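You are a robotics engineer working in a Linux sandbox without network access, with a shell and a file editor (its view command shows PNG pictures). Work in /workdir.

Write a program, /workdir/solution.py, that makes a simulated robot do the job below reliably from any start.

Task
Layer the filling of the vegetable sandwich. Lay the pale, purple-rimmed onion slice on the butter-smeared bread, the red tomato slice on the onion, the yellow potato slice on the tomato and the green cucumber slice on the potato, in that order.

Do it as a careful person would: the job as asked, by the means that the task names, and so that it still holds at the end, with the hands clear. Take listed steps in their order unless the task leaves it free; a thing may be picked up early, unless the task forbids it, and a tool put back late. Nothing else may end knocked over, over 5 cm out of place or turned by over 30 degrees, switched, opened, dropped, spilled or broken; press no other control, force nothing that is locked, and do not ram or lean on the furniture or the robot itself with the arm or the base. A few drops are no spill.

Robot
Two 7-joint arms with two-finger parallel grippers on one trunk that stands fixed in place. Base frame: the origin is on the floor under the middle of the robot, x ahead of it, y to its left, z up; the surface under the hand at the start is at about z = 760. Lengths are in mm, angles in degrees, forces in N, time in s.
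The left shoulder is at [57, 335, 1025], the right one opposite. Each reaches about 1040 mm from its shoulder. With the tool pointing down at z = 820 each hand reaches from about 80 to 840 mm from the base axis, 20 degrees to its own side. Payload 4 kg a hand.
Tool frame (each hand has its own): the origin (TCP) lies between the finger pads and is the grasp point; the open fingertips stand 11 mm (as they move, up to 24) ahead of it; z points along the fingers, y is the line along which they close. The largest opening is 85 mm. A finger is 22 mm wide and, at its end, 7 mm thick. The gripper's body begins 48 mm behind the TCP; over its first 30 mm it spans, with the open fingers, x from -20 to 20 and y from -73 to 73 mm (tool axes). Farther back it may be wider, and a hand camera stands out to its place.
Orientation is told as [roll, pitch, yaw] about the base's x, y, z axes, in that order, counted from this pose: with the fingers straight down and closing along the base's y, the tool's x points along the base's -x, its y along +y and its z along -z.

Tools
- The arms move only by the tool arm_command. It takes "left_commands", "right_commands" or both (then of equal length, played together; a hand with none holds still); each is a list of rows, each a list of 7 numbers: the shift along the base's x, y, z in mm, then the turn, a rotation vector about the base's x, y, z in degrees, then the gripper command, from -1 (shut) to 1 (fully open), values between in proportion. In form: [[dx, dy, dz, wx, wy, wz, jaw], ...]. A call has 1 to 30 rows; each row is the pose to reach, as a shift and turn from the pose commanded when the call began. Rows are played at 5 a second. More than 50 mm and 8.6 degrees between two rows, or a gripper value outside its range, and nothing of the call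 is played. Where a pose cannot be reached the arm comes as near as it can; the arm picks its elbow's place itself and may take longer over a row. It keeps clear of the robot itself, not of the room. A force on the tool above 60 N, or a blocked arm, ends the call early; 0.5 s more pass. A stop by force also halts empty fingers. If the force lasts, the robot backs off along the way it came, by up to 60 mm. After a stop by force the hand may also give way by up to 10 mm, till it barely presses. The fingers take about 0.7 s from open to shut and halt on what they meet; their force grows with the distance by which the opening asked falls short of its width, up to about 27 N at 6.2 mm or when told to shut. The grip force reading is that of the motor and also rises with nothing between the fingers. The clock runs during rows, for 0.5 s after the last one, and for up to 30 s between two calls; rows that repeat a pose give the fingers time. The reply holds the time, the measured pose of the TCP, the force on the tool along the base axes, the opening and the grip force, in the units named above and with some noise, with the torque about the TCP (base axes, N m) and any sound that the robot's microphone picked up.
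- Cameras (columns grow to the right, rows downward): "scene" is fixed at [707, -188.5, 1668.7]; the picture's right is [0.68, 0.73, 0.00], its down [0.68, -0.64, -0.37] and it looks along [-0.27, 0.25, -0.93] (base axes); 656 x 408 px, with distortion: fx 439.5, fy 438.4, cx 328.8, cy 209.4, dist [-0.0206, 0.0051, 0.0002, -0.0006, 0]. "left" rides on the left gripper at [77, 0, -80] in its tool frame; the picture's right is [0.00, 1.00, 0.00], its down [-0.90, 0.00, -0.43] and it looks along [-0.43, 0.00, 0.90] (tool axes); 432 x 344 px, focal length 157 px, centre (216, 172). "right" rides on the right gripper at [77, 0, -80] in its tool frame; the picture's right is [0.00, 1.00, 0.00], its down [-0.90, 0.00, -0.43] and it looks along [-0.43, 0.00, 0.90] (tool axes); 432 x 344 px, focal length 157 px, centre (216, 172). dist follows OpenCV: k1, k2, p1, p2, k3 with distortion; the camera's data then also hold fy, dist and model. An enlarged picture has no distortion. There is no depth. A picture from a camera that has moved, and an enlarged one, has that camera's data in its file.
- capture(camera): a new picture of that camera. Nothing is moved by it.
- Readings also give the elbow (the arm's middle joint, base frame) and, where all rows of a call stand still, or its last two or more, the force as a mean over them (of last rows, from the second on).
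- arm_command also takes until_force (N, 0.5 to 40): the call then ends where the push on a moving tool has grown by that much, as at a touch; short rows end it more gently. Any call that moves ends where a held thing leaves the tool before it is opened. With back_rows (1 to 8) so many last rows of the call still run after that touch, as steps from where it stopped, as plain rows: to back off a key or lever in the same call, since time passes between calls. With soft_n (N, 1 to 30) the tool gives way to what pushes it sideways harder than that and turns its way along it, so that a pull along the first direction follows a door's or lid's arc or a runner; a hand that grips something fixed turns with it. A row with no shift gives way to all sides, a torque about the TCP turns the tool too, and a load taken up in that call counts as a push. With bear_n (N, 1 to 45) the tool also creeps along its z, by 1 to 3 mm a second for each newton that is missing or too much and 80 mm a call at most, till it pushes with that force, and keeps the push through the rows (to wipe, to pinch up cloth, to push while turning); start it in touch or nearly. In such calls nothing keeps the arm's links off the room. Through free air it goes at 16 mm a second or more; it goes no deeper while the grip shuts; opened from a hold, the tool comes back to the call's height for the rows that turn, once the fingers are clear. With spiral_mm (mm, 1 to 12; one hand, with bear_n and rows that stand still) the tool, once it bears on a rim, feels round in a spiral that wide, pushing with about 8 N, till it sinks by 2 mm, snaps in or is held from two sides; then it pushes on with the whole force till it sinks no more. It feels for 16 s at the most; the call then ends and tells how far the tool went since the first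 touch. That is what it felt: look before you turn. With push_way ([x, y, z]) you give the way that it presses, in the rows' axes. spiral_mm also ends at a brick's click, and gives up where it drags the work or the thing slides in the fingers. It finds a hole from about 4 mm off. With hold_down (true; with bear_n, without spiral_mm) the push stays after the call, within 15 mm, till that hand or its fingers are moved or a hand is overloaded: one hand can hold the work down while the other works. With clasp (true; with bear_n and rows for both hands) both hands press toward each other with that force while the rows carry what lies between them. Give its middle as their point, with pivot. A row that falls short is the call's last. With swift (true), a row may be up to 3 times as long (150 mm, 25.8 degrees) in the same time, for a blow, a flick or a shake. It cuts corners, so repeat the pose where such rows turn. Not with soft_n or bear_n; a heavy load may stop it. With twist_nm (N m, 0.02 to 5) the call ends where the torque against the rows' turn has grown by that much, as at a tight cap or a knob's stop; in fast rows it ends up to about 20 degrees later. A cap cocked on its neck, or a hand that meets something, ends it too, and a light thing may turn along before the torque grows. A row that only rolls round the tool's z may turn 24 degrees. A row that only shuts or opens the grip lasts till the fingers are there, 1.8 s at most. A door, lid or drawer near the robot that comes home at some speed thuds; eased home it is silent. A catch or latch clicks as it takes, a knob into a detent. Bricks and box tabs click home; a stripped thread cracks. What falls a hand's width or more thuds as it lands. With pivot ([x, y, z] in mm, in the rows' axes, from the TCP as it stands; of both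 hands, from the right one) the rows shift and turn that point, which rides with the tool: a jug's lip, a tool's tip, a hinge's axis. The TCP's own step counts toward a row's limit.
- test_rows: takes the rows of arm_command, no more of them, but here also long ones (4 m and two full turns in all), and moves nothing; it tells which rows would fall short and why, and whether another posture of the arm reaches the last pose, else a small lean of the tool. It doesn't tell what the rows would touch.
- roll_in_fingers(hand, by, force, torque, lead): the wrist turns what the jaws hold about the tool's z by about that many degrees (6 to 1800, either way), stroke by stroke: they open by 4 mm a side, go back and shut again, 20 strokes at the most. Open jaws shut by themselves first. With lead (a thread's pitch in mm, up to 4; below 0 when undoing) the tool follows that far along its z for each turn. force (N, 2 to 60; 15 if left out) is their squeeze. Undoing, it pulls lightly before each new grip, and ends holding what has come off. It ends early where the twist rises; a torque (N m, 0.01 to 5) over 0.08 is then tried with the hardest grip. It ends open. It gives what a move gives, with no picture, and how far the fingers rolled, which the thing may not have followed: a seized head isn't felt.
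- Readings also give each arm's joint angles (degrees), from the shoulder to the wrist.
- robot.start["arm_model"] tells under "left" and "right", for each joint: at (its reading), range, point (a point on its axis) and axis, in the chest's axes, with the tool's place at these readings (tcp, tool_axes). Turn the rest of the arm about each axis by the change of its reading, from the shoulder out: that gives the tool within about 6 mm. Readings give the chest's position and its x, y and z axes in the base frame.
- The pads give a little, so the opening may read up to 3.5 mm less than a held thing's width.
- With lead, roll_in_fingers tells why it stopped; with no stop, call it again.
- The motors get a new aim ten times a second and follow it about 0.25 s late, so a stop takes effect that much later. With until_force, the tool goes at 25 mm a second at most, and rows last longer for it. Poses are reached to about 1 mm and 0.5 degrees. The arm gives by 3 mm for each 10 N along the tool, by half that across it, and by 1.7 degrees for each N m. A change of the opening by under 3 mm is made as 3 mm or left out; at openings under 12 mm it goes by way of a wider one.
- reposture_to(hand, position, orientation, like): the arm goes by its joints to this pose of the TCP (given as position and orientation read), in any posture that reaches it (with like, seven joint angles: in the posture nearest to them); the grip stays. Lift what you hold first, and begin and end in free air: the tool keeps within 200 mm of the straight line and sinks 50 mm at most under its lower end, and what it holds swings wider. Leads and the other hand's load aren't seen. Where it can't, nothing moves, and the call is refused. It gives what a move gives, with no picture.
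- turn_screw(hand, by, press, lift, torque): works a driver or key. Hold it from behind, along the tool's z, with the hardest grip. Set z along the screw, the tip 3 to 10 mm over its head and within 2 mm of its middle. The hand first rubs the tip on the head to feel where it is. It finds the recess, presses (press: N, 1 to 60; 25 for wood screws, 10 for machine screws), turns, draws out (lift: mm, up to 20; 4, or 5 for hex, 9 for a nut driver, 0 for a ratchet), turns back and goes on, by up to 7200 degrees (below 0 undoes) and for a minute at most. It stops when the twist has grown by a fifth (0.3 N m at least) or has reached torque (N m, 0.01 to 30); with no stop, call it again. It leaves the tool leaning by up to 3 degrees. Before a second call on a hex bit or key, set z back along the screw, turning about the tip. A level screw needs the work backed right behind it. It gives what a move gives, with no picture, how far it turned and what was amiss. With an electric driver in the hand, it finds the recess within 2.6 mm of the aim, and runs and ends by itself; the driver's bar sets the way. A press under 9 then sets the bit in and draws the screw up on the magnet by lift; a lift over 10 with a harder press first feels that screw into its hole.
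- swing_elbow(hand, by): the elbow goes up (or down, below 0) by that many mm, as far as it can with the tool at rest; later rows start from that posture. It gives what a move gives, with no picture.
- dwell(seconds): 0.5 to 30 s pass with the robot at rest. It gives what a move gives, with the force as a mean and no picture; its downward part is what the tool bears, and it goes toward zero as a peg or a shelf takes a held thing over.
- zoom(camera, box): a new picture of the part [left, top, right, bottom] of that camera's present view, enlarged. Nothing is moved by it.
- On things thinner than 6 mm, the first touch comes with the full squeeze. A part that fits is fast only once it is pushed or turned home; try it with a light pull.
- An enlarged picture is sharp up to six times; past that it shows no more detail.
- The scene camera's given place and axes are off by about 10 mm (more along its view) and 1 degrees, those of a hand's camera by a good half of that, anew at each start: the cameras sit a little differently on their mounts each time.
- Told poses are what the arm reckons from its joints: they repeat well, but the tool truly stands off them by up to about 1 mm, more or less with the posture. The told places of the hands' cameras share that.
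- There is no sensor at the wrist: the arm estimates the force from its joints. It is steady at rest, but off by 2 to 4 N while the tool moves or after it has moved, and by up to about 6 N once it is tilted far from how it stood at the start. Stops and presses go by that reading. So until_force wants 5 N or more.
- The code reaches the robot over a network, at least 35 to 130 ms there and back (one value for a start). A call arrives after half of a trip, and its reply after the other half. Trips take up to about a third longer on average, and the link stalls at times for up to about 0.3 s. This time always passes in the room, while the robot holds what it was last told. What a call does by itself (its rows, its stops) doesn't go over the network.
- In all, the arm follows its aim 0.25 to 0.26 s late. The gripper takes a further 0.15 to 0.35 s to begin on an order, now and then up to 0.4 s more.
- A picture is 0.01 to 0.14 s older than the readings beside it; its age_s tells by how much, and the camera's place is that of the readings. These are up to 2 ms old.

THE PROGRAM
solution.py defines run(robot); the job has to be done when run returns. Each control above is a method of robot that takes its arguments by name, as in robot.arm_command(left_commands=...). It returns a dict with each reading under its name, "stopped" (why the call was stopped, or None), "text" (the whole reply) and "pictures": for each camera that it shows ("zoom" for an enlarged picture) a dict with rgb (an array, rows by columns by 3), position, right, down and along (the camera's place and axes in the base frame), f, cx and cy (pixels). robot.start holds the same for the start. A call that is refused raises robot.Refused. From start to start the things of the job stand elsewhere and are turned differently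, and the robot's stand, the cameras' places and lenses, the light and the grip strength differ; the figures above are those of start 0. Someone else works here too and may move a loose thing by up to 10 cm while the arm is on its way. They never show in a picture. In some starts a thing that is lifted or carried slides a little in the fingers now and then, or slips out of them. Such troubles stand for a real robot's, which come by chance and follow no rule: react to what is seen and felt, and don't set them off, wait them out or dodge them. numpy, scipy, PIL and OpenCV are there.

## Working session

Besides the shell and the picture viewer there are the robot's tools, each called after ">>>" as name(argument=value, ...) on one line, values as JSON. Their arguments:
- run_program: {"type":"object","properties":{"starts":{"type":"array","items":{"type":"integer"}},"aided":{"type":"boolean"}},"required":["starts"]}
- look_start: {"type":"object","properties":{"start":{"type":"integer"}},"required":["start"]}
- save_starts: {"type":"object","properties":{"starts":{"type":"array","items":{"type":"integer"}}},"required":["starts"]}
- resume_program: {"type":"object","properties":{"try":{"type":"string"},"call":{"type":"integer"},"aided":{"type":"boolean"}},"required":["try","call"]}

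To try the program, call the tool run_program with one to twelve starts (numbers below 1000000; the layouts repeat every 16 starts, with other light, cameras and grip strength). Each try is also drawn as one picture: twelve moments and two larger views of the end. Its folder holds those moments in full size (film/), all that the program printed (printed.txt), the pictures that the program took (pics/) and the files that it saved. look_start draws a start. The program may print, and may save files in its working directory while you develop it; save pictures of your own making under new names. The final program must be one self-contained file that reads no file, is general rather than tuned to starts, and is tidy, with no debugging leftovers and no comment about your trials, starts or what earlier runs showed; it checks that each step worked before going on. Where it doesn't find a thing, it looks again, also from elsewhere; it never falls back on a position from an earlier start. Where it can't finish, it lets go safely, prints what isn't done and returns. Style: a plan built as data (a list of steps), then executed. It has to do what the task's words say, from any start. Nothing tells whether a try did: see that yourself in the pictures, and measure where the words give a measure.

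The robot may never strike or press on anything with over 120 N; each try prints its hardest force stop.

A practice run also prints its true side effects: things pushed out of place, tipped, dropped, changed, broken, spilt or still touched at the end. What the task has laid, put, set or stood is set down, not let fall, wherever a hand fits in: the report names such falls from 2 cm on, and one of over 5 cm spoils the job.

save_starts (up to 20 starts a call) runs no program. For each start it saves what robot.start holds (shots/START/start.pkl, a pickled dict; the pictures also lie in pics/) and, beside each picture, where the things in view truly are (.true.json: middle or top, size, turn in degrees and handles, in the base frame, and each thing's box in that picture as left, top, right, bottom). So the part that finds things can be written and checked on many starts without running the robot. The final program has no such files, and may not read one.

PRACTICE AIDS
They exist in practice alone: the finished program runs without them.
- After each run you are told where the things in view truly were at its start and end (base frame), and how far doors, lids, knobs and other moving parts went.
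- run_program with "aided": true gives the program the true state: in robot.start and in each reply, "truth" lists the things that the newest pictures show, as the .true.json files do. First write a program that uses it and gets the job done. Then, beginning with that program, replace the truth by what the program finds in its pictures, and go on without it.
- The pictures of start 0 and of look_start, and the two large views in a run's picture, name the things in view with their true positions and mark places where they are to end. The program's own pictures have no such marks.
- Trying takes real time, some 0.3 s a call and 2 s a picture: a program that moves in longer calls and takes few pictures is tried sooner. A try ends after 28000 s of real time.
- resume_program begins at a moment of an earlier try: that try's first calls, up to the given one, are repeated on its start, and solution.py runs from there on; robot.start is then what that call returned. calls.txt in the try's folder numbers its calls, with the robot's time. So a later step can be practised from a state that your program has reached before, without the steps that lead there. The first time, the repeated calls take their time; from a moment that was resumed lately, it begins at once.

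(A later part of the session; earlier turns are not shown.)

```bash
cd /workdir && cat src/d_job.py
```

```text
# ---------------------------------------------------------------- the job

Step = namedtuple("Step", "action thing")
# centre: middle of the top face; rim: its edge, from the centre; gradient: its rise along x and y.
Slice = namedtuple("Slice", "centre rim gradient")
# offset: the slice's centre in the tool frame; lean: the tool's lean at which the slice is level.
Hold = namedtuple("Hold", "arm name offset radius lean origin heading")
# The camera stands height above a thing and side beside it, with the hand turned and leaning.
Look = namedtuple("Look", "turn lean side height")

MEASURING_LOOKS = [Look(0, 0, 0, 220), Look(0, 0, 85, 200), Look(0, 0, -85, 200)]
CALIBRATING_LOOKS = [Look(-95, 0, 0, 170), Look(0, 35, 0, 190), Look(95, 0, 0, 170), Look(0, 0, 0, 160)]
# x, distance from the middle and outward heading of a hand that overlooks the table; the first is its rest.
STATIONS = [(380, 410, 0), (560, 130, -10), (480, 600, 25), (640, 380, 0)]
STATION_Z, TRAVEL_Z = TABLE_Z + 290, TABLE_Z + 245
PLATE_RADIUS, BREAD_RADIUS = 115.0, 68.0
CARRY_HEIGHT = 36.0
SPARE_OPENING = 13.0
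LEVEL_SLOPE = 0.15
TOUCH_FORCE = 6.0
MOST_TRIES = 7


class Trouble(Exception):
    """A step did not work out. redo is the step to go back to, where that is an earlier one."""

    def __init__(self, text, redo=None):
        super().__init__(text)
        self.redo = redo


def thickness(name):
    return BREAD_HEIGHT if name == "bread" else SLICES[name].thickness


def grasp_pose(name, piece, heading, lean, tilt):
    """Where the hand closes on a slice's edge with its fingertips just above the slice's underside."""
    face, tool = tool_axes(heading, tilt), tool_axes(heading, lean)
    across = piece.rim @ tool[:, 1]
    contacts = piece.rim[[across.argmin(), across.argmax()]]
    behind = min(11.0, 1.3 / max(np.tan(np.radians(lean - tilt)), 1e-3))
    corner = piece.centre + contacts.mean(0) + (thickness(name) - 1.2) * face[:, 2] - behind * face[:, 0]
    return Pose(corner - fingertip(np.ptp(across)) * tool[:, 2] + 11.0 * tool[:, 0], heading, lean)


class Job:
    """The steps of the plan and what is known about the table."""

    def __init__(self, robot):
        self.robot = robot
        self.arms = [Arm(robot, side) for side in ("left", "right")]
        self.scene_camera = Camera(robot.start["pictures"]["scene"])
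        self.hand_views = [View(arm.lens, arm.camera) for arm in self.arms]
        self.map = HeightMap(self.hand_views, TABLE_Z)
        self.leads = {}
        self.places = {}
        self.measured = set()
        self.stack = []
        self.smear = None
        self.hold = None
        self.working = None
        self.surveys = 0
        self.tries = 0
        self.failed_lifts = Counter()

    # -------- moving about

    def update_map(self):
        self.map = HeightMap(self.hand_views, TABLE_Z)
        for name in sorted(self.measured, key=lambda name: (name != "bread", self.places[name][2])):
            self.stamp(name, self.places[name])

    def stamp(self, name, place):
        if name == "bread":
            self.map.stamp(place, PLATE_RADIUS, PLATE_HEIGHT)
        self.map.stamp(place, BREAD_RADIUS if name == "bread" else SLICES[name].radius + 9, place[2] - TABLE_Z)

    def raised(self, arm, pose, margin):
        """The pose, lifted as far as it takes to keep the hand margin away from everything."""
        overlap = self.map.overlap(hand_points(pose, arm.opening), margin).max()
        return shifted(pose, max(overlap + margin, 0.0) * UP)

    def route(self, arm, stations, height, margin):
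        """Poses through stations at the given height, higher where things stand in the way."""
        level = [arm.pose]
        for station in stations:
            level += between(level[-1], station, margin)
        level = [self.raised(arm, shifted(p, (height - p.position[2]) * UP), margin) for p in level]
        heights = ndimage.maximum_filter1d([p.position[2] for p in level], 3)
        level = [shifted(p, (z - p.position[2]) * UP) for p, z in zip(level, heights)]
        level = [arm.leaned_to_reach(lambda lean: p._replace(lean=lean), p.lean) or p for p in level]
        poses = [arm.pose]
        for pose in level + [stations[-1]]:
            poses += between(poses[-1], pose, 1.4 * margin)
        return poses[1:] + poses[-1:]

    def travel(self, arm, goal):
        height = max(arm.pose.position[2], goal.position[2])
        if level_distance(arm.pose.position, goal.position) > 200 and not self.hold:
            height = max(height, TRAVEL_Z)
        self.watch(arm, arm.follow(self.route(arm, [goal], height, 28.0)))

    def carry(self, goal):
        """Take the held slice to goal, low over the table and round the things on it where that helps."""
        arm, start = self.hold.arm, self.hold.arm.pose
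        middle = Pose(*((a + b) / 2 for a, b in zip(start, goal)))
        aside = np.cross(UP, goal.position - start.position) * 0.15
        height = TABLE_Z + CARRY_HEIGHT + fingertip(arm.opening)
        routes = [self.route(arm, [shifted(middle, k * aside), goal], height, 14.0) for k in (0, 1, -1, 2, -2)]
        self.watch(arm, arm.follow(min(routes, key=lambda r: max(p.position[2] for p in r) + 0.5 * len(r))))

    def watch(self, arm, stopped):
        if not stopped:
            return
        if self.hold and self.hold.arm is arm:
            self.confirm_hold(arm.zoom([self.held_centre()], 42))
        raise Trouble(f"the {arm.side} arm was stopped: {stopped}")

    def go_to_station(self, arm, station):
        x, y, heading = station
        goal = Pose(np.array([x, arm.outward * y, STATION_Z]), arm.outward * heading, 30.0)
        if np.linalg.norm(arm.pose.position - goal.position) > 10:
            self.travel(arm, goal)

    def arm_for(self, name):
        """The arm that reaches both a thing and the bread best; the other one makes room."""
        places = [self.places[n] for n in (name, "onion" if name == "bread" else "bread") if n in self.places]

        def effort(arm):
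            farthest = max(level_distance(arm.shoulder, place) for place in places)
            return max(farthest, 600) + 0.1 * farthest + 30 * (arm is not self.working)

        self.working = self.hold.arm if self.hold else min(self.arms, key=effort)
        for arm in self.arms:
            if arm is not self.working:
                self.go_to_station(arm, STATIONS[0])
        return self.working

    # -------- finding things

    def survey(self):
        """Overlook the table, from other stations each time, and note the likely places of all things."""
        views = self.hand_views[:2] if self.surveys == 0 else []
        for arm in self.arms:
            self.go_to_station(arm, STATIONS[self.surveys % len(STATIONS)])
            views.append(arm.capture())
            self.hand_views.append(views[-1])
            self.go_to_station(arm, STATIONS[0])
        views.append(View(self.robot.capture(camera="scene")["pictures"]["scene"], self.scene_camera))
        self.surveys += 1
        for name in LAYERS[len(self.stack):]:
            middle = np.array([600.0, 0.0, TABLE_Z + thickness(name)])
            found = [lead for view in views for lead in self.leads_in(view, name, middle, 750)]
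            self.leads[name] = []
            for _, place in sorted(found, key=lambda f: -f[0] - sum(s for s, p in found if level_distance(p, f[1]) < 50)):
                if (min(level_distance(arm.shoulder, place) for arm in self.arms) < 1000
                        and all(level_distance(place, other) > 60 for other in self.leads[name])):
                    self.leads[name].append(place)
            del self.leads[name][3:]
            if self.leads[name]:
                self.places[name] = self.leads[name].pop(0)
        self.update_map()

    def leads_in(self, view, name, centre, half):
        """Likely places of a thing in a wide picture, as (score, place); those of other things count less."""
        if name == "bread":
            return bread_leads(view, centre, half)
        others = [place for other, place in self.places.items() if other not in (name, "bread")]
        return [(score * (0.6 if any(level_distance(place, p) < 15 and abs(place[2] - p[2]) < 30 for p in others) else 1.0), place)
                for score, place, _ in round_things(view, name, centre, half, 2.2 if half > 300 else 1.4, 3)]

    def look_at(self, arm, target, look):
        heading = arm.radial(target) + look.turn + (0, 20, -20)[self.tries % 3]
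        eye = target + look.height * UP + look.side * level_direction(heading + 90)

        def pose_at(lean):
            short = look.height * np.tan(np.radians(max(lean - 18, 0))) * level_direction(heading)
            return self.raised(arm, Pose(eye - short - tool_axes(heading, lean) @ arm.camera_at, heading, lean), 28.0)

        pose = arm.leaned_to_reach(pose_at, look.lean)
        if pose is not None:
            self.travel(arm, pose)
        return pose is not None

    def spot(self, view, name, near, half, heights=()):
        """Where a view shows the middle of a thing, at the height of near or one of the others; or None."""
        if name == "bread":
            return match_smear(*self.smear, view, near, half)
        outline = find_slice(view, name, near, half, heights)
        return outline and outline.centre

    def sight(self, arm, name, near):
        """Bring the camera above a thing that is within a hand's length of near: its rough place and a view."""
        if not self.look_at(arm, near, MEASURING_LOOKS[0]):
            raise Trouble(f"the {name} is out of reach")
        wide = arm.capture()
        self.hand_views.append(wide)
        if name == "bread":
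            leads = self.leads_in(wide, name, near, 190)
        else:
            view = arm.zoom([near], 65)
            place = self.spot(view, name, near, 28)
            if place is not None:
                return place, view
            leads = [lead for rise in (0, 18, 36, 54) for lead in
                     self.leads_in(wide, name, np.append(near[:2], TABLE_Z + thickness(name) + rise), 150)]
        if not leads:
            return None, None
        lead = max(leads, key=lambda f: f[0] - level_distance(f[1], near) / 2000)[1]
        if level_distance(lead, near) > 30:
            self.look_at(arm, lead, MEASURING_LOOKS[0])
        if name == "bread":
            view = arm.zoom([lead], 95)
            return find_bread(view, lead, 20), view
        view = arm.zoom([lead], 55)
        return self.spot(view, name, lead, 15, lead[2] + np.array([-12, 12])), view

    def measure(self, arm, name):
        """Locate a thing from several sides; a camera's first use also finds how it sits on its hand."""
        place, first = self.sight(arm, name, self.places[name])
        if place is None:
            return None
        self.update_map()
        self.stamp(name, place)
        views = [first]
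        for look in MEASURING_LOOKS[1:] + ([] if arm.calibrated else CALIBRATING_LOOKS):
            if self.look_at(arm, place, look):
                views.append(arm.zoom([place], 58))
        for half, rises in ((22, (-15, 15, 30)), (10, ()), (6, ())):
            if name == "bread":
                self.smear = (first, place)
            seen = [(v, p) for v in views for p in [self.spot(v, name, place, half, place[2] + np.array(rises))]
                    if p is not None]
            if len(seen) < (2 if arm.calibrated else 6):
                raise Trouble(f"the {name} does not show from enough sides")
            place, miss = triangulate(*zip(*seen)) if arm.calibrated else fit_mount(arm.camera, *zip(*seen))
        if miss > 1.5 or not TABLE_Z < place[2] < TABLE_Z + 100:
            raise Trouble(f"the views of the {name} do not agree")
        arm.calibrated = True
        if name == "bread":
            return Slice(place, None, np.zeros(2))
        views = [view for view, _ in seen]
        outlines = [find_slice(view, name, point, 4) for view, point in seen]
        if None in outlines:
            raise Trouble(f"the {name} has no clear outline")
        if self.mistaken(name, place, outlines):
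            return None
        return Slice(place, np.mean([o.rim for o in outlines], 0), gradient_of(views, outlines, place))

    def mistaken(self, name, place, outlines):
        """Whether what was measured is a layer of the stack or looks more like another slice."""
        def fit(kind):
            size = np.mean([mean_radius(o.rim) for o in outlines]) - SLICES[kind].radius
            return np.mean([np.log(likeness(kind, o.tint) + 0.02) for o in outlines]) - 0.5 * (size / 1.5) ** 2

        layers = [self.places[layer] for layer in self.stack[1:] if layer != name]
        return (any(level_distance(place, p) < 8 and abs(place[2] - p[2]) < 3 for p in layers)
                or any(fit(kind) > fit(name) + 1.0 for kind in SLICES if kind not in self.stack))

    def find(self, name):
        """Measure a thing at its last place; if it isn't near there, the next try looks elsewhere."""
        if name not in self.places and self.leads.get(name):
            self.places[name] = self.leads[name].pop(0)
        if name not in self.places:
            self.put_back()
            self.survey()
        if name not in self.places:
            raise Trouble(f"the {name} is nowhere to be seen")
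        arm = self.arm_for(name)
        if self.stack and not arm.calibrated:
            top = self.measure(arm, self.stack[-1])
            if top is None or level_distance(top.centre, self.places[self.stack[-1]]) > 8:
                raise Trouble(f"the {self.stack[-1]} has moved", Step("check", self.stack[-1]))
        found = self.measure(arm, name)
        if found is None:
            del self.places[name]
            self.measured.discard(name)
            raise Trouble(f"the {name} is not where it was expected")
        self.places[name], self.leads[name] = found.centre, []
        self.measured.add(name)
        self.update_map()
        return arm, found

    # -------- taking a slice

    def choose_grasp(self, arm, name, piece):
        """The grasp with the most room round the hand, the least lean and the squarest bite: (pose, tilt)."""
        self.map.stamp(piece.centre, mean_radius(piece.rim) + 10, 0)
        radial = arm.radial(piece.centre)
        slope = np.degrees(np.arctan(np.linalg.norm(piece.gradient)))
        options = [(turn, 0.0) for turn in range(-110, 111, 10)]
        if slope > 0:
            uphill = (np.degrees(np.arctan2(*piece.gradient[::-1])) - radial + 180) % 360 - 180
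            options = [(uphill, slope), (uphill - np.copysign(180, uphill), -slope)]
        narrowest = min(width_along(piece.rim, ray) for ray in RAYS)
        choices = []
        for turn, tilt in options:
            pose = arm.leaned_to_reach(lambda lean: grasp_pose(name, piece, radial + turn, lean, tilt), tilt)
            if pose is None or abs(turn) > 125:
                continue
            across = piece.rim @ level_direction(pose.heading + 90)
            skew = abs((piece.rim[across.argmax()] - piece.rim[across.argmin()]) @ level_direction(pose.heading))
            points = hand_points(pose, np.ptp(across) + SPARE_OPENING)
            crowding = sum(weight * np.sqrt(np.sum(self.map.overlap(points, margin) > -2))
                           for margin, weight in ((0, 25), (4, 15), (8, 8), (16, 3), (24, 1.5)))
            cost = (crowding + 0.8 * (pose.lean - tilt) + 0.8 * skew + 2.0 * (np.ptp(across) - narrowest)
                    + 0.05 * abs(turn - (0, 60, -60)[self.tries % 3]))
            choices.append((cost, pose, tilt))
        if not choices:
            raise Trouble(f"the {name} is out of reach")
        return min(choices, key=lambda c: c[0])[1:]

    def pick(self, name):
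        if self.hold and self.hold.name == name:
            return
        self.put_back()
        arm, piece = self.find(name)
        on_table = abs(piece.centre[2] - TABLE_Z - thickness(name)) < 3.5
        if on_table:
            piece = piece._replace(centre=np.append(piece.centre[:2], TABLE_Z + thickness(name)))
        if on_table or np.linalg.norm(piece.gradient) < LEVEL_SLOPE:
            piece = piece._replace(gradient=np.zeros(2))
        grasp, tilt = self.choose_grasp(arm, name, piece)
        width = width_along(piece.rim, level_direction(grasp.heading + 90))
        arm.set_opening(width + SPARE_OPENING)
        self.travel(arm, shifted(grasp, 25 * UP))
        centre = piece.centre if tilt else self.spot(arm.zoom([piece.centre], 42), name, piece.centre, 10)
        if centre is None:
            raise Trouble(f"the {name} has moved")
        grasp = shifted(grasp, centre - piece.centre)
        self.close_on(arm, name, grasp, width)
        position, axes = arm.measured()
        self.hold = Hold(arm, name, (centre - position) @ axes, mean_radius(piece.rim), grasp.lean - tilt,
                         centre - thickness(name) * UP, grasp.heading)
        self.measured.discard(name)
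        arm.move(shifted(grasp, 32 * UP), step=6.0)
        if tilt:
            arm.move(arm.pose._replace(lean=self.hold.lean))
        try:
            self.confirm_hold(arm.zoom([self.held_centre()], 42))
        except Trouble:
            self.failed_lifts[name] += 1
            raise
        self.update_map()

    def close_on(self, arm, name, grasp, width):
        arm.move(shifted(grasp, 14 * UP), step=10.0)
        arm.move(grasp, step=4.0, until_force=TOUCH_FORCE)
        if arm.pose.position[2] > grasp.position[2] + 2.5:
            self.back_off(arm)
            raise Trouble(f"a fingertip met something beside the {name}")
        if np.linalg.norm(arm.pose.position - grasp.position) > 0.5:
            arm.move(grasp)
        if not arm.pinch(width, CONTACT_FORCE if self.failed_lifts[name] < 2 else 1.2):
            self.back_off(arm)
            raise Trouble(f"the fingers did not meet the {name}")

    def held_centre(self):
        position, axes = self.hold.arm.measured()
        return position + axes @ self.hold.offset

    def confirm_hold(self, view):
        """Note how the slice sits in the fingers now, or that it has left them."""
        hold, expected = self.hold, self.held_centre()
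        outline = find_slice(view, hold.name, expected, 8)
        if outline and abs(mean_radius(outline.rim) / hold.radius - 1) < 0.06:
            position, axes = hold.arm.measured()
            self.hold = hold._replace(offset=(outline.centre - position) @ axes)
        elif hold.arm.grip_force() < 0.6 * CONTACT_FORCE:
            start = hold.origin + thickness(hold.name) * UP
            self.places[hold.name] = np.append(expected[:2], start[2])
            self.leads[hold.name] = [start, (start + self.places[hold.name]) / 2]
            self.hold = None
            self.back_off(hold.arm)
            raise Trouble(f"the {hold.name} is not in the fingers", Step("pick", hold.name))

    def back_off(self, arm):
        arm.set_opening(arm.opening + 10)
        arm.move(shifted(arm.pose, 45 * UP), step=15.0)

    # -------- laying it

    def resting_pose(self, foot, heading):
        """The pose in which the held slice lies level with its underside at foot."""
        centre = foot + thickness(self.hold.name) * UP
        return Pose(centre - tool_axes(heading, self.hold.lean) @ self.hold.offset, heading, self.hold.lean)

    def set_down(self, foot, heading):
        arm, name = self.hold.arm, self.hold.name
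        rest = self.resting_pose(foot, heading)
        self.watch(arm, arm.move(shifted(rest, 16 * UP), step=15.0))
        for _ in range(3):
            arm.move(shifted(rest, 1.5 * UP), step=4.0, until_force=TOUCH_FORCE)
            if arm.pose.position[2] < rest.position[2] + 5:
                break
        self.places[name] = self.held_centre()
        self.hold = None
        self.back_off(arm)
        self.measured.add(name)
        self.update_map()

    def put_back(self):
        if self.hold:
            self.carry(self.resting_pose(self.hold.origin + 20 * UP, self.hold.heading))
            self.set_down(self.hold.origin, self.hold.heading)

    def lay(self, name):
        if not self.hold:
            raise Trouble(f"the {name} is not in the fingers", Step("pick", name))
        arm, under = self.hold.arm, self.stack[-1]
        heading = arm.radial(self.places[under]) + (0, 25, -25)[self.tries % 3]
        self.carry(self.resting_pose(self.places[under] + 18 * UP - 62 * level_direction(heading), heading))
        view = arm.zoom([self.places[under], self.held_centre()], 44)
        self.confirm_hold(view)
        foot = self.spot(view, under, self.places[under], 8)
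        if foot is None:
            raise Trouble(f"the {under} has moved", Step("check", under))
        self.set_down(foot, heading)

    def seated(self, name, found):
        under = self.places[self.stack[-1]]
        return (level_distance(found.centre, under) < (15.0 if self.stack[-1] == "bread" else 6.0)
                and abs(found.centre[2] - under[2] - thickness(name)) < 4.0
                and np.linalg.norm(found.gradient) < LEVEL_SLOPE)

    def check(self, name):
        """Measure a layer where it lies, and count it to the stack if it lies squarely on the one before."""
        del self.stack[LAYERS.index(name):]
        arm, found = self.find(name)
        if self.stack and not self.seated(name, found):
            bread = find_bread(arm.capture(), self.places["bread"], 130, covered=True)
            if bread is not None and level_distance(bread, self.places["bread"]) > 8:
                shift = bread - self.places["bread"]
                self.places.update({layer: self.places[layer] + shift for layer in self.stack})
            if not self.seated(name, found):
                raise Trouble(f"the {name} does not lie squarely on the {self.stack[-1]}", Step("pick", name))
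        self.stack.append(name)

    def withdraw(self):
        self.put_back()
        for arm in self.arms:
            self.go_to_station(arm, STATIONS[0])


PLAN = [
    Step("survey", None),
    Step("check", "bread"),
    *(Step(action, name) for name in LAYERS[1:] for action in ("pick", "lay", "check")),
    Step("withdraw", None),
]


def give_up(job):
    for _ in range(3):
        try:
            job.withdraw()
            break
        except (Trouble, job.robot.Refused) as trouble:
            print(f"withdraw: {trouble}")
    missing = [name for name in LAYERS[1:] if name not in job.stack]
    print("Not done:", ", ".join(f"the {name} is not laid" for name in missing) or "the hands are not at rest")


def run(robot):
    job, tries, index = Job(robot), Counter(), 0
    while index < len(PLAN):
        step = PLAN[index]
        job.tries = tries[step]
        try:
            getattr(job, step.action)(*filter(None, [step.thing]))
            index += 1
        except (Trouble, robot.Refused) as trouble:
            print(f"{step.action} {step.thing or ''}: {trouble}")
            tries[step] += 1
            if tries[step] == MOST_TRIES:
                give_up(job)
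                return
            index = min(index, PLAN.index(getattr(trouble, "redo", None) or step))
    print("Done: onion, tomato, potato and cucumber lie on the buttered bread in that order.")
```

```bash
cd /workdir && cat src/b_see.py
```

```text
# ---------------------------------------------------------------- pictures

def log_colour(rgb):
    """Brightness and two tints per pixel; the tints hardly change in shadow."""
    r, g, b = np.moveaxis(np.log(rgb.astype(np.float32) + 4), -1, 0)
    return np.dstack([(r + g + b) / 3, r - g, b - g])


class Camera:
    """One camera's colour cast, and how it sits off its told place."""

    def __init__(self, picture):
        colour = log_colour(picture["rgb"]).reshape(-1, 3)
        grey = (np.abs(colour[:, 1:]).max(1) < 0.35) & (colour[:, 0] > 4.15) & (colour[:, 0] < 5.4)
        self.cast = np.zeros(3, np.float32)
        if grey.sum() > 500:
            self.cast[1:] = np.median(colour[grey, 1:], 0)
        self.mount = np.zeros(6)


class View:
    """A picture together with the geometry of the camera that took it."""

    def __init__(self, picture, camera):
        self.picture, self.camera = picture, camera
        self.colour = log_colour(picture["rgb"]) - camera.cast
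        self.told_axes = np.array([picture[k] for k in ("right", "down", "along")], float).T

    @property
    def origin(self):
        return np.asarray(self.picture["position"]) + self.told_axes @ self.camera.mount[:3]

    def project(self, points):
        p = self.picture
        axes = self.told_axes @ Rotation.from_rotvec(self.camera.mount[3:], degrees=True).as_matrix()
        local = (points - self.origin) @ axes
        depth = np.maximum(local[..., 2], 1.0)
        x, y = np.clip(local[..., 0] / depth, -3, 3), np.clip(local[..., 1] / depth, -3, 3)
        if p.get("dist") is not None:
            k1, k2, p1, p2, k3 = p["dist"]
            r2 = x * x + y * y
            gain = 1 + r2 * (k1 + r2 * (k2 + r2 * k3))
            x, y = (x * gain + 2 * p1 * x * y + p2 * (r2 + 2 * x * x),
                    y * gain + p1 * (r2 + 2 * y * y) + 2 * p2 * x * y)
        return np.stack([p["cx"] + p["f"] * x, p["cy"] + p.get("fy", p["f"]) * y], -1)

    def sample(self, points):
        """The colours at a 2-D array of points, and which of them are in the picture."""
        uv = (self.project(points) - 0.5).astype(np.float32)
        rows, columns = self.colour.shape[:2]
        inside = (uv >= 0).all(-1) & (uv[..., 0] <= columns - 1) & (uv[..., 1] <= rows - 1)
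        return cv2.remap(self.colour, uv, None, cv2.INTER_LINEAR, borderMode=cv2.BORDER_REPLICATE), inside


def level_grid(centre, half, step):
    """Points of a level square; rows run along y, columns along x."""
    ticks = np.arange(-round(half / step), round(half / step) + 1) * step
    x, y = np.meshgrid(centre[0] + ticks, centre[1] + ticks)
    return np.dstack([x, y, np.full_like(x, centre[2])])


def disc(radius):
    ticks = np.arange(-int(radius), int(radius) + 1)
    return (np.hypot(*np.meshgrid(ticks, ticks)) <= radius).astype(np.uint8)


def disc_mean(image, radius):
    kernel = disc(radius).astype(np.float32)
    return cv2.filter2D(image.astype(np.float32), -1, kernel / kernel.sum())


def peaks(score, spacing, least, count):
    """Indices of the best local maxima, best first."""
    found = np.argwhere((score >= ndimage.maximum_filter(score, spacing)) & (score > least))
    return [tuple(i) for i in sorted(found, key=lambda i: -score[tuple(i)])[:count]]


# ---------------------------------------------------------------- slices

ANGLES = np.linspace(0, 2 * np.pi, 72, endpoint=False)
RAYS = np.stack([np.cos(ANGLES), np.sin(ANGLES), 0 * ANGLES], -1)
HARMONICS = np.stack([np.ones_like(ANGLES)] + [f(n * ANGLES) for n in (1, 2, 3, 4) for f in (np.cos, np.sin)], -1)
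EDGE_WEIGHTS = np.array([0.8, 1.3, 1.3], np.float32)

# centre: middle of the top face; rim: its edge, from the centre; support: share of the edge seen.
Outline = namedtuple("Outline", "centre rim support tint")


def likeness(name, tint):
    """From 0 to 1. Glare bleaches a cut face, so paler shades of its tint count for a part."""
    kind = SLICES[name]
    own = np.float32(kind.tint)
    white = np.float32([0.08, 0.0])
    scores = []
    for share, weight in ((1.0, 1.0), (0.7, 0.8), (0.45, 0.65), (0.25, 0.55), (0.1, 0.5), (0.0, 0.4)):
        spread = 0.05 + (np.float32(kind.spread) - 0.05) * share
        misfit = (tint - white - (own - white) * share) / spread
        scores.append(weight * np.exp(-0.25 * (misfit ** 2).sum(-1)))
    return np.max(scores, 0)


def wall_shift(view, centre, thickness):
    """How far a slice's lower edge shows beside its upper one, in the plane of its top."""
    sight = view.origin - centre
    return sight * [1, 1, 0] * thickness / (sight[2] + thickness)


def round_things(view, name, centre, half, step, count=1):
    """Places within a level square where the picture shows a slice's outline: (score, centre, radii)."""
    kind = SLICES[name]
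    margin = int((kind.radius + kind.oval + 14) / step)
    points = level_grid(centre, half + margin * step, step)
    colour, inside = view.sample(points)
    smooth = cv2.GaussianBlur(colour * EDGE_WEIGHTS, (0, 0), 0.9)
    gy, gx = np.gradient(smooth, axis=(0, 1))
    size = len(points) - 2 * margin
    core = np.s_[margin:margin + size, margin:margin + size]
    wall = wall_shift(view, centre, kind.thickness) if half < 150 else np.zeros(3)
    chosen = slice(None, None, 3)
    edges = []
    for c, s, _ in RAYS[chosen][:12]:
        edge = np.linalg.norm(gx * c + gy * s, axis=-1) - 0.7 * np.linalg.norm(gy * c - gx * s, axis=-1)
        edge = cv2.dilate(np.maximum(edge, 0) * inside, disc(max(1.5, 1.2 / step)))
        edges.append(cv2.GaussianBlur(edge / (edge + 0.05), (0, 0), 0.8))

    def seen_at(k, offset):
        j, i = margin + np.clip(np.round(offset[:2] / step).astype(int), -margin, margin)
        return edges[k % 12][i:i + size, j:j + size]

    turns = np.radians(np.arange(0, 180, 22.5))
    shapes = [kind.radius + kind.oval * np.cos(2 * (ANGLES - turn)) for turn in turns]
    if step > 1.5:
        shapes = [np.full_like(ANGLES, kind.radius)]
    scores = np.zeros((len(shapes), size, size), np.float32)
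    for score, radii in zip(scores, shapes):
        total = 0.0
        for k, (ray, radius) in enumerate(zip(RAYS[chosen], radii[chosen])):
            score += seen_at(k, ray * radius)
            total += 1
            if ray @ wall > 1.5:
                score += 0.6 * seen_at(k, ray * radius + wall)
                total += 0.6
        score /= total
    face = disc_mean(likeness(name, cv2.blur(colour, (3, 3))[..., 1:]) * inside, 0.85 * kind.radius / step)
    best = scores.max(0) * np.sqrt(np.maximum(face[core], 0))
    return [(float(best[i]), points[core][i], shapes[scores[(slice(None), *i)].argmax()])
            for i in peaks(best, int(30 / step), 0.2, count)]


def trace(view, name, centre, radii):
    """Draw a rough outline onto the edge of the slice's top face."""
    kind = SLICES[name]
    offsets = np.arange(-6, 14, 0.2)
    prior = np.diag([0.3, 0.0, 0.0, 0.3, 0.3, 1.5, 1.5, 3.0, 3.0])
    nominal = np.eye(9)[0] * kind.radius
    for reach in (2.0, 1.5, 1.0, 0.8):
        colour, inside = view.sample(centre + RAYS[:, None] * (radii[:, None] + offsets)[..., None])
        colour = ndimage.gaussian_filter1d(colour * EDGE_WEIGHTS, 0.3, axis=0, mode="wrap")
        slope = ndimage.gaussian_filter1d(colour, 2.0, axis=1, order=1)
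        edge = np.linalg.norm(slope, axis=-1) * inside
        edge = edge / (edge + 0.025)
        departure = np.linalg.norm(colour - colour[:, offsets < -3.5].mean(1, keepdims=True), axis=-1)
        leaving = ndimage.gaussian_filter1d(departure, 2.0, axis=1, order=1) > 0
        upper = ndimage.gaussian_filter1d(edge * np.where(leaving, 1.0, 0.4), 0.7, axis=0, mode="wrap")
        walls = np.maximum(RAYS @ wall_shift(view, centre, kind.thickness), 0)
        lower = np.array([np.interp(offsets + w, offsets, e) for w, e in zip(walls, edge)])
        picks = ((upper + 0.6 * lower) * np.exp(-0.125 * (offsets / reach) ** 2)).argmax(1)
        strength = upper[np.arange(len(picks)), picks]
        found, weight = radii + offsets[picks], strength
        for _ in range(4):
            terms = np.linalg.solve(HARMONICS.T * weight @ HARMONICS + prior + 1e-3 * np.eye(9),
                                    HARMONICS.T * weight @ found + prior @ nominal)
            error = found - HARMONICS @ terms
            weight = strength / (1 + (error / 0.5) ** 2)
        centre = centre + [terms[1], terms[2], 0]
        terms[1:3] = 0
        radii = HARMONICS @ terms
    face, _ = view.sample(centre + RAYS[:, None] * np.outer(radii, np.linspace(0.3, 0.85, 12))[..., None])
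    support = np.mean((np.abs(error) < 0.9) & (strength > 0.45))
    return Outline(centre, RAYS * radii[:, None], support, np.median(face[..., 1:], (0, 1)))


def find_slice(view, name, near, half, heights=()):
    """The slice's outline within half of near, at its height or one of the others; None if it isn't there."""
    origin, candidates = view.origin, []
    for height in (near[2], *heights):
        centre = origin + (near - origin) * (height - origin[2]) / (near[2] - origin[2])
        candidates += round_things(view, name, centre, half, 0.8 if half < 40 else 1.2)
    for score, centre, radii in sorted(candidates, key=lambda c: -c[0]):
        outline = trace(view, name, centre, radii)
        size = mean_radius(outline.rim) / SLICES[name].radius
        if score > 0.35 and outline.support > 0.74 and 0.87 < size < 1.13 and likeness(name, outline.tint) > 0.2:
            return outline
    return None


def mean_radius(rim):
    return float(np.linalg.norm(rim, axis=1).mean())


def width_along(rim, direction):
    return float(np.ptp(rim @ direction))


def gradient_of(views, outlines, centre):
    """A slice's rise per mm along x and y, from how its outline changes between views."""
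    slants = np.array([(v.origin - centre) * [1, 1, 0] / (v.origin - centre)[2] for v in views])
    radii = np.array([np.linalg.norm(o.rim, axis=1) for o in outlines])
    rim = RAYS[:, :2] * radii.mean(0)[:, None]
    effect = np.vstack([-(RAYS @ slant)[:, None] * rim for slant in slants - slants.mean(0)])
    return np.linalg.lstsq(effect, (radii - radii.mean(0)).ravel(), rcond=None)[0]


# ---------------------------------------------------------------- bread

def bread_parts(colour):
    """Masks of crumb, butter and crust."""
    red, blue = colour[..., 1], colour[..., 2]
    pale = (red > -0.055) & (red < 0.13) & (colour[..., 0] > 3.5)
    return pale & (blue < -0.02) & (blue >= -0.15), pale & (blue < -0.15), (red > 0.13) & (blue < -0.55 * red - 0.08)


def bread_leads(view, centre, half, step=3.0):
    """Places that look like bread with butter in its middle: (score, place)."""
    points = level_grid(centre, half, step)
    colour, inside = view.sample(points)
    crumb, butter, _ = (mask & inside for mask in bread_parts(colour))
    butter_share = disc_mean(butter, 30 / step)
    score = (disc_mean(crumb | butter, 45 / step) * np.clip(disc_mean(crumb, 45 / step) / 0.5, 0, 1)
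             * np.clip(butter_share / 0.12, 0, 1) * np.clip((0.9 - butter_share) / 0.3, 0, 1))
    score = cv2.GaussianBlur(score, (0, 0), 8 / step)
    return [(float(score[i]), points[i]) for i in peaks(score, int(100 / step), 0.25, 3)]


def find_bread(view, near, half, covered=False, step=0.8):
    """The middle of the butter-smeared face within half of near, at the height of near; or None."""
    points = level_grid(near, half + 75, step)
    colour, inside = view.sample(points)
    crumb, butter, crust = (mask & inside for mask in bread_parts(cv2.GaussianBlur(colour, (0, 0), 1.0)))
    face = ndimage.binary_fill_holes(crumb | butter)
    face = cv2.morphologyEx(face.astype(np.uint8), cv2.MORPH_OPEN, disc(7 / step))
    labels, count = ndimage.label(face)
    for label in range(1, count + 1):
        region = labels == label
        if not 6000 < region.sum() * step ** 2 < 14000:
            continue
        border = region & ~ndimage.binary_erosion(region)
        crusted = cv2.dilate(crust.astype(np.uint8), disc(5 / step))[border].mean()
        if crusted > 0.4 and (covered or 0.03 < butter[region].mean() < 0.5):
            return points[region].mean(0)
    return None


def match_smear(model, centre, view, near, half, step=0.4):
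    """Where, at the height of near, view shows the smear that the model view shows round centre; or None."""
    def smear(source, middle, size):
        yellow = source.sample(level_grid(middle, size, step))[0][..., 2]
        yellow = np.clip(yellow, -0.45, 0.0)
        return cv2.GaussianBlur(yellow, (0, 0), 1.5) - cv2.GaussianBlur(yellow, (0, 0), 12)

    score = cv2.matchTemplate(smear(view, near, 28 + half), smear(model, centre, 28), cv2.TM_CCOEFF_NORMED)
    _, best, _, (j, i) = cv2.minMaxLoc(score)
    if best < 0.55 or min(i, j) == 0 or max(i, j) == len(score) - 1:
        return None
    fine = [0.5 * (a - c) / (a - 2 * b + c) for a, b, c in (score[i, j - 1:j + 2], score[i - 1:i + 2, j])]
    return near + np.append((np.array([j, i]) + fine - (len(score) - 1) / 2) * step, 0)


# ---------------------------------------------------------------- several views

def triangulate(views, places):
    """The point nearest to the lines of sight through places, and its largest distance from one."""
    rays = [(p - v.origin) / np.linalg.norm(p - v.origin) for v, p in zip(views, places)]
    across = [np.eye(3) - np.outer(ray, ray) for ray in rays]
    point = np.linalg.solve(sum(across), sum(a @ p for a, p in zip(across, places)))
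    return point, max(np.linalg.norm(a @ (point - p)) for a, p in zip(across, places))


def fit_mount(camera, views, places):
    """Correct a hand camera's mount so that its views of one point agree. Returns the point and the miss."""
    pixels = [v.project(p) for v, p in zip(views, places)]
    scales = [np.linalg.norm(p - v.origin) / v.picture["f"] for v, p in zip(views, places)]

    def misses(unknowns):
        camera.mount = unknowns[:6]
        return np.concatenate([(v.project(unknowns[6:]) - uv) * s for v, uv, s in zip(views, pixels, scales)])

    def residuals(unknowns):
        return np.concatenate([misses(unknowns) / 0.35, unknowns[:3] / 4.0, unknowns[3:6] / 0.45])

    solution = least_squares(residuals, np.append(camera.mount, np.mean(places, 0))).x
    return solution[6:], np.abs(misses(solution)).max()


def convex_fill(mask):
    filled = np.zeros(mask.shape, np.uint8)
    if mask.any():
        cv2.fillConvexPoly(filled, cv2.convexHull(cv2.findNonZero(mask.astype(np.uint8))), 1)
    return filled


class HeightMap:
    """An upper bound on what stands on the table: space is free where a camera saw wood through it."""

    STEP, HALF, BOWL, TALLEST = 4.0, 800.0, 45.0, 215.0

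    def __init__(self, views, table):
        self.table = table
        self.points = level_grid((600.0, 0.0, table), self.HALF, self.STEP)
        woods, slants = map(np.array, zip(*(self.wood(view) for view in views)))
        seen = woods.any(0)
        labels, _ = ndimage.label(cv2.dilate(seen.astype(np.uint8), disc(3)))
        top = convex_fill(seen & (labels == 1 + np.argmax(np.bincount(labels[seen], minlength=2)[1:])))
        self.heights = np.full(seen.shape, self.TALLEST, np.float32)
        for view, wood in zip(views, woods):
            self.carve(view.origin, cv2.erode(wood, disc(5)) & top)
        # Steel walls mirror the wood and rims overhang it, so the steepest views decide what is bare table.
        steepest = slants.min(0)
        bare = np.any(woods & (slants < np.maximum(steepest + 0.1, 0.45)), 0)
        self.heights = np.where(steepest < 0.9, np.maximum(self.heights, self.BOWL) * ~bare, self.heights)
        before_table = convex_fill(top | (self.points[..., 0] < 0)) > cv2.erode(top, disc(7))
        self.heights[before_table] = 0

    def wood(self, view):
        """Where a hand's view shows wood, and its slant there; that is infinite where the hand may be in the way."""
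        colour, inside = view.sample(self.points)
        light, red, blue = np.moveaxis(colour, -1, 0)
        above_hand = inside & (view.project(self.points)[..., 1] < view.picture["cy"] + 0.15 * view.picture["f"])
        wood = ((above_hand | inside & (light > 3.5) & (red > 0.5)) & (red > 0.28) & (red < 1.15)
                & (blue < 0.05 - 0.2 * red) & (blue > -0.15 - 0.5 * red))
        wood = cv2.morphologyEx(wood.astype(np.uint8), cv2.MORPH_OPEN, disc(1))
        slant = np.linalg.norm((self.points - view.origin)[..., :2], axis=-1) / (view.origin[2] - self.table)
        return cv2.morphologyEx(wood, cv2.MORPH_CLOSE, disc(2.3)), np.where(above_hand, slant, np.inf)

    def carve(self, origin, free):
        x, y = (origin[:2] - self.points[0, 0, :2]) / self.STEP
        for level in np.arange(0, min(self.TALLEST, origin[2] - self.table - 40), 6.0):
            gain = 1 - level / (origin[2] - self.table)
            warp = np.float32([[gain, 0, x * (1 - gain)], [0, gain, y * (1 - gain)]])
            clear = cv2.warpAffine(free, warp, free.shape, flags=cv2.INTER_NEAREST) > 0
            self.heights[clear] = np.minimum(self.heights[clear], level)

    def stamp(self, centre, radius, height):
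        self.heights[np.linalg.norm((self.points - centre)[..., :2], axis=-1) < radius] = height

    def overlap(self, points, margin):
        """How deep each point lies in things grown sideways by margin; far below zero over bare table."""
        ticks = np.argwhere(disc(margin / self.STEP)) - int(margin / self.STEP)
        cells = np.round((points[:, 1::-1] - self.points[0, 0, 1::-1]) / self.STEP).astype(int)
        cells = np.clip(cells[:, None] + ticks, 0, len(self.heights) - 1)
        heights = self.heights[cells[..., 0], cells[..., 1]].max(1)
        return np.where(heights > 0, self.table + heights - points[:, 2], -1e3)
```

```bash
cd /workdir && cat dev/log.py dev/lib.py dev/t6.py dev/t7.py dev/g0.py; cat solution.py; ls runs runs/*
```

```text
# ======================= development logging (not part of the final program)
import pickle, traceback, functools, time as _time
_LOG=open('log.txt','w'); _TRUTH={}; _DATA=[]; _T=[0.]
_N={'onion':'onion slice','tomato':'tomato slice','potato':'boiled potato slice','cucumber':'cucumber slice','bread':'butter-smeared bread slice'}
def _p(*a): print('%6.1f'%_T[0],*a,file=_LOG); _LOG.flush()
def _r(x,n=1): return None if x is None else np.round(np.asarray(x,float),n).tolist()
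def _top(n):
    t=_TRUTH.get(_N[n])
    return t and np.array([*t['centre'][:2],t['top_z'] if 'top_z' in t else t['foot_top_z'][1]])
def _err(n,p):
    t=_top(n); return None if t is None or p is None else _r(p-t)
class _Proxy:
    def __init__(s,r): s._r=r; s.start=r.start; s.Refused=r.Refused; s._see(r.start)
    def _see(s,rep):
        _T[0]=rep.get('time_s',_T[0])
        for t in rep.get('truth',[]): _TRUTH[t['name']]=t
    def __getattr__(s,n):
        f=getattr(s._r,n)
        def g(**k):
            rep=f(**k); s._see(rep)
            if rep.get('stopped'): _p('   STOP',n,rep['stopped'][:90])
            if 'sound' in rep.get('text','').lower() : _p('   SOUND',[l for l in rep['text'].splitlines() if 'sound' in l.lower()])
            return rep
        return g
def _wrap(cls,name,after):
    f=getattr(cls,name) if isinstance(cls,type) else cls[name]
    @functools.wraps(f)
    def g(*a,**k):
        r=f(*a,**k); after(r,*a,**k); return r
    if isinstance(cls,type): setattr(cls,name,g)
    else: cls[name]=g
_G=globals()
for _s in ('survey','check','pick','lay','withdraw'):
    def _mk(s,f=None):
        f=getattr(Job,s)
        def g(self,*a):
            _p('==',s,*a,'try',self.tries)
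            try: return f(self,*a)
            except Trouble as e: _p('!!',e); raise
        setattr(Job,s,g)
    _mk(_s)
_wrap(Job,'survey',lambda r,s:_p(' leads',{n:(_r(p[:2],0),_err(n,p),len(s.leads.get(n,[]))) for n,p in s.places.items()}))
_wrap(Job,'sight',lambda r,s,a,n,near:_p(' sight',a.side,n,_r(r[0]),'err',_err(n,r[0]),'cam z',r[1] and _r(r[1].origin[2],0),'lean',a.pose.lean))
_wrap(Job,'measure',lambda r,s,a,n:_p(' measure',n,r and (_r(r.centre),'err',_err(n,r.centre),'grad',_r(r.gradient,2),r.rim is not None and _r([f(width_along(r.rim,d) for d in RAYS) for f in (min,max)]))))
_wrap(_G,'triangulate',lambda r,v,p:_p('   tri',len(v),_r(r[0]),'miss %.2f'%r[1]) if len(v)<3 or r[1]>.6 else None)
_wrap(_G,'fit_mount',lambda r,c,v,p:_p('   mount',len(v),_r(c.mount,2),_r(r[0]),'miss %.2f'%r[1]))
_wrap(Job,'choose_grasp',lambda r,s,a,n,p:_p(' grasp',a.side,n,'turn %.0f lean %.0f tilt %.0f'%(r[0].heading-a.radial(p.centre),r[0].lean,r[1])))
_wrap(Job,'confirm_hold',lambda r,s,v:_p('   hold',_r(s.hold.offset),'err',_err(s.hold.name,s.held_centre()),'gf',s.hold.arm.reading('finger_force'),'w',s.hold.arm.reading('grip_width'),'tilt',_TRUTH.get(_N[s.hold.name],{}).get('tilt')))
_wrap(Job,'set_down',lambda r,s,f,h:_p('   set down at',_r(f),'err',_err(s.stack[-1],f)))
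_wrap(Arm,'set_opening',lambda r,a,o:_p('     jaw %.1f'%o,a.reading('grip_width'),a.reading('finger_force')) if a.reading('finger_force')>.17 else None)
_wrap(Arm,'pinch',lambda r,a,w,f:_p('   PINCH',r,'vision %.1f asked %.1f'%(w,a.opening),'read',a.reading('grip_width'),'gf',a.reading('finger_force')))
def _fol(r,a,poses,**k):
    e=np.linalg.norm(a.measured()[0]-poses[-1].position)
    if e>2.5 and not r: _p('   SHORT',a.side,_r(poses[-1].position),poses[-1].heading,poses[-1].lean,'by %.1f'%e,a.reading('joint angles'))
    _T.append(max(p.position[2] for p in poses))
_wrap(Arm,'follow',_fol)
_wrap(Job,'carry',lambda r,s,g:_p('   carry top',_r(_T[-1]),'goal',_r(g.position)))
def _keep(r,a,*x): _DATA.append(dict(t=_T[0],side=a.side,pic=r.picture,mount=a.camera.mount.copy(),cast=a.camera.cast,args=x,truth={k:_TRUTH.get(v) for k,v in _N.items()}))
_wrap(Arm,'zoom',_keep); _wrap(Arm,'capture',_keep)
_run=run
def run(robot):
    try: _run(_Proxy(robot))
    except Exception: _p(traceback.format_exc()); raise
    finally: pickle.dump(_DATA,open('data.pkl','wb'))
import glob,pickle,json,time,sys
for f in sorted(glob.glob('/workdir/src/[a-y]_*.py')): exec(compile(open(f).read(),f,'exec'))
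from PIL import Image
DEBUG=[]
def tile(v,c,half=38,n=150,rims=()):
    g=level_grid(c,half,2*half/n); uv=(v.project(g)-.5).astype('f4')
    im=cv2.remap(v.picture['rgb'],uv,None,cv2.INTER_LINEAR)[:n,:n].copy()
    for P,col in rims:
        for p in P: 
            j,i=((p[:2]-c[:2]+half)*n/(2*half)).round().astype(int)
            if 0<=i<n and 0<=j<n: im[i,j]=col
    return im
def sheet(ims,cols,out='/workdir/pics/a.png'):
    ims=list(ims)
    while len(ims)%cols: ims.append(ims[0]*0)
    Image.fromarray(np.vstack([np.hstack(ims[i:i+cols]) for i in range(0,len(ims),cols)])).save(out)
exec(open('/workdir/dev/lib.py').read())
def load(r):
    D=pickle.load(open(r+'/data.pkl','rb'))
    last={e['side']:e['mount'] for e in D}
    for e in D:
        c=Camera.__new__(Camera); c.cast=e['cast']; c.mount=last[e['side']]; e['v']=View(e['pic'],c)
    return D
def top(e,n):
    t=e['truth'][n]; return np.array([*t['centre'][:2],t['top_z'] if 'top_z' in t else t['foot_top_z'][1]],float)
if __name__=='__main__':
    r=sys.argv[1]; D=load(r); s=int(r.split('start')[1]); st=pickle.load(open(f'shots/{s}/start.pkl','rb'))
    V=[View(st['pictures'][h],next(e['v'].camera for e in D if e['side']==h)) for h in ('left','right')]
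    W=[e['v'] for e in D if not e['args']]
    ims=[]
    for k in (2,3,5,9):
        m=HeightMap(V+W[:k],760.)
        im=cv2.applyColorMap(np.clip(m.heights*1.18,0,255).astype('u1'),cv2.COLORMAP_TURBO)[...,::-1].copy()
        ims.append(cv2.resize(im[60:340,80:310],None,fx=1.5,fy=1.5,interpolation=0))
    for v in W[:4]: ims.append(cv2.resize(v.picture['rgb'],(ims[0].shape[1],ims[0].shape[0])))
    sheet(ims,4)
__name__='x'; exec(open('/workdir/dev/t6.py').read())
D=load('runs/009_start0')
for e in D:
    if not e['args'] or not 200<e['t']<355: continue
    n='tomato' if e['t']<235 else 'potato'; v=e['v']; X=top(e,n)
    c=round_things(v,n,X,10,.8); o=trace(v,n,*c[0][1:])
    print(n,'%.2f %.2f'%(c[0][0],o.support),(o.centre-X).round(1)[:2],end='; ')
import numpy as np
class G:
    def __init__(s,robot,h,name): s.r=robot; s.h=h; s.n=name; s.f=open('log.txt','w'); s.last=robot.start
    def p(s,*a,end='\n'): print(*a,file=s.f,end=end); s.f.flush()
    def fmt(s,r): return '%.1f/%.1f'%(r[s.h+'_grip_width'],r[s.h+'_finger_force'])
    def go(s,ws,shift=(0,0,0)):
        r=s.last=s.r.arm_command(**{s.h+'_commands':[[*shift,0,0,0,w/42.5-1] for w in ws]})
        if r['stopped']: s.p('\n  STOP',r['stopped'])
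        s.p('%.1f>%s'%(ws[-1],s.fmt(r)),end=' '); return r[s.h+'_finger_force']
    def dw(s,n,t=.5):
        o=[]
        for _ in range(n):
            r=s.last=s.r.dwell(seconds=t); s.p('~'+s.fmt(r),end=' '); o.append(r[s.h+'_finger_force'])
        return np.mean(o)
    def truth(s):
        t=[t for t in s.last.get('truth',[]) if t['name']==s.n]
        s.p(t and {k:t[0][k] for k in ('centre','size','yaw','tilt')},s.last[s.h+'_ft_force'])
import numpy as np, cv2, pickle, time
from scipy.spatial.transform import Rotation as Rot
R0=np.diag([-1.,1.,-1.])
def frame(h,l): return Rot.from_euler('yz',[l,h-180],degrees=True).as_matrix()@R0
def tip(w): return 11+np.sqrt(57.5**2-(37-(85.4-w)/2)**2)-44
CAM=np.array([77.,0,-80])
def wrap(a): return (a+180)%360-180
def project(p,X):
    d=X-p['position']; z=d@p['along']; x=d@p['right']/z; y=d@p['down']/z
    return p['cx']+p['f']*x,p['cy']+p.get('fy',p['f'])*y
class Arm:
    def __init__(s,robot,h):
        s.r=robot; s.h=h; s.last=robot.start; s.jaw=85.
        m=robot.start['arm_model'][h]
        s.sh=np.array(m['point'][1])+robot.start['chest position']
        p,R=s.pose()
        g=s.radial(p)+m['at'][6]*np.sign(m['axis'][6][2])
        s.hd=g+wrap(np.degrees(np.arctan2(R[1,0],R[0,0]))-g); s.ln=0.
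    def radial(s,p): return np.degrees(np.arctan2(p[1]-s.sh[1],p[0]-s.sh[0]))
    def reach(s,p,hd,ln): return np.linalg.norm(p-309.5*frame(hd,ln)[:,2]-s.sh)
    def pose(s):
        return np.array(s.last[s.h+'_position']),Rot.from_euler('xyz',s.last[s.h+'_orientation'],degrees=True).as_matrix()@R0
    def move(s,p=None,hd=None,ln=None,w=None,step=40,hold=0,tag='',**kw):
        p0,Rc=s.pose(); p=p0 if p is None else np.array(p,float)
        hd=s.hd if hd is None else hd; ln=s.ln if ln is None else ln
        if w is not None: s.jaw=w
        j=float(np.clip(s.jaw/42.5-1,-1,1))
        n=int(max(1,np.ceil(np.linalg.norm(p-p0)/step),np.ceil(np.hypot(hd-s.hd,ln-s.ln)/7)))
        way=[(p0+(p-p0)*k/n,frame(s.hd+(hd-s.hd)*k/n,s.ln+(ln-s.ln)*k/n)) for k in range(1,n+1)]
        way+=[way[-1]]*hold
        while way:
            part,way=way[:22],way[22:]
            p0,Rc=s.pose()
            rows=[[*map(float,q-p0),*map(float,Rot.from_matrix(R@Rc.T).as_rotvec(degrees=True)),j] for q,R in part]
            s.last=s.r.arm_command(**{s.h+'_commands':rows},**kw)
            if s.last['stopped']: break
        s.hd,s.ln=hd,ln
        l=s.last;h=s.h
        print(h[0],tag,'t',l['time_s'],l[h+'_position'],'err',(s.pose()[0]-p).round(1),'rot %.1f'%np.degrees(Rot.from_matrix(s.pose()[1]@frame(hd,ln).T).magnitude()),'F',l[h+'_ft_force'],'w',l[h+'_grip_width'],'gf',l[h+'_finger_force'],'q',[round(q) for q in l[h+'_joint angles']],(l['stopped'] or '')[:70])
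        return l
NAMES=['onion slice','tomato slice','boiled potato slice','cucumber slice']
import builtins
def run(robot):
    f=open('log.txt','w'); out=builtins.print
    def P(*a,**k): out(*a,file=f,**k); f.flush()
    globals()['print']=lambda *a,**k:None
    arms={h:Arm(robot,h) for h in ('left','right')}
    T={t['name']:t for t in robot.start['truth']}
    for a in arms.values(): a.move([380,410 if a.h=='left' else -410,1050],0,30,85)
    seed=int(abs(robot.start['left_position'][0])*10)
    for i,name in enumerate(NAMES):
        if name not in T: continue
        stroke=(3.05,4.2,8.,3.05)[(seed+i)%4]
        t=T[name]; X=np.array([*t['centre'][:2],t['foot_top_z'][1]]); W=min(t['size'][:2])
        a=min(arms.values(),key=lambda a:np.linalg.norm((X-a.sh)[:2])); h=a.h
        hd=a.radial(X)
        for ln in range(0,36):
            R=frame(hd,ln); s=np.sin(np.radians(ln))
            p=np.array([X[0],X[1],761.2+11*s])-R[:,2]*tip(W-1)+R[:,0]*[1,1,0]*min(8,ln*0.8)
            if a.reach(p,hd,ln)<720: break
        a.move([p[0],p[1],1000],hd,max(ln,15),max(t['size'][:2])+14); a.move(p+[0,0,20],hd,ln); a.move(p,step=6,hold=2); a.move(p,hold=1)
        def go(w):
            r=a.last=robot.arm_command(**{h+'_commands':[[0,0,0,0,0,0,w/42.5-1]]*3}); return r
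        P('\n',name,'stroke',stroke,'lean',ln,end=': ')
        w=max(t['size'][:2])+4.; seen=0; n=0
        while w>W-8:
            s1=go(w+stroke)['stopped']; r=go(w); s2=r['stopped']
            if s2: go(w+stroke); r=go(w)
            F=[r[h+'_finger_force']]; V=[r[h+'_grip_width']]
            if F[0]>.12 or seen:
                for _ in range(5): r=a.last=robot.dwell(seconds=.5); F.append(r[h+'_finger_force']); V.append(r[h+'_grip_width'])
            m=np.mean(F)
            if m>.14 or seen: P('%.1f>%.1f/%.2f%s%s'%(w,np.mean(V),m,'s' if s1 else '','S' if s2 else ''),end=' ')
            if seen and m<.14:
                n+=1
                if n==3: P('DENT',end=''); break
            else: n=0
            if m>.25: seen=1
            if m>2.5: break
            w-=.5
        go(w+12); a.jaw=w+12; a.move(p+[0,0,40],step=10); a.move([p[0],p[1],1000],hd,max(ln,15)); a.move([380,410 if h=='left' else -410,1050],0,30,85)
runs:
002_start0
006_start0
007_start1
007_start2
007_start3
007_start6
008_start6
009_start0
010_start0
010_start13
010_start7
010_start8
011_start0
012_start0
012_start1
012_start10
012_start11
012_start2
012_start3
012_start5
012_start6

runs/002_start0:
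calls.txt
film
film.png
pics
printed.txt
solution.py

runs/006_start0:
calls.txt
data.pkl
film
film.png
pics
printed.txt
solution.py

runs/007_start1:
calls.txt
data.pkl
film
film.png
pics
printed.txt
solution.py

runs/007_start2:
calls.txt
data.pkl
film
film.png
pics
printed.txt
solution.py

runs/007_start3:
calls.txt
data.pkl
film
film.png
pics
printed.txt
solution.py

runs/007_start6:
calls.txt
data.pkl
film
film.png
pics
printed.txt
solution.py

runs/008_start6:
calls.txt
film
film.png
pics
printed.txt
solution.py

runs/009_start0:
calls.txt
data.pkl
film
film.png
log.txt
pics
printed.txt
solution.py

runs/010_start0:
calls.txt
data.pkl
film
film.png
log.txt
pics
printed.txt
solution.py

runs/010_start13:
calls.txt
data.pkl
film
film.png
log.txt
pics
printed.txt
solution.py

runs/010_start7:
calls.txt
data.pkl
film
film.png
log.txt
pics
printed.txt
solution.py

runs/010_start8:
calls.txt
data.pkl
film
film.png
log.txt
pics
printed.txt
solution.py

runs/011_start0:
calls.txt
film
film.png
log.txt
printed.txt
solution.py

runs/012_start0:
calls.txt
film
film.png
log.txt
pics
printed.txt
solution.py

runs/012_start1:
calls.txt
film
film.png
log.txt
pics
printed.txt
solution.py

runs/012_start10:
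calls.txt
film
film.png
log.txt
pics
printed.txt
solution.py

runs/012_start11:
calls.txt
film
film.png
log.txt
pics
printed.txt
solution.py

runs/012_start2:
calls.txt
film
film.png
log.txt
pics
printed.txt
solution.py

runs/012_start3:
calls.txt
film
film.png
log.txt
pics
printed.txt
solution.py

runs/012_start5:
calls.txt
film
film.png
log.txt
pics
printed.txt
solution.py

runs/012_start6:
calls.txt
film
film.png
log.txt
pics
printed.txt
solution.py
```

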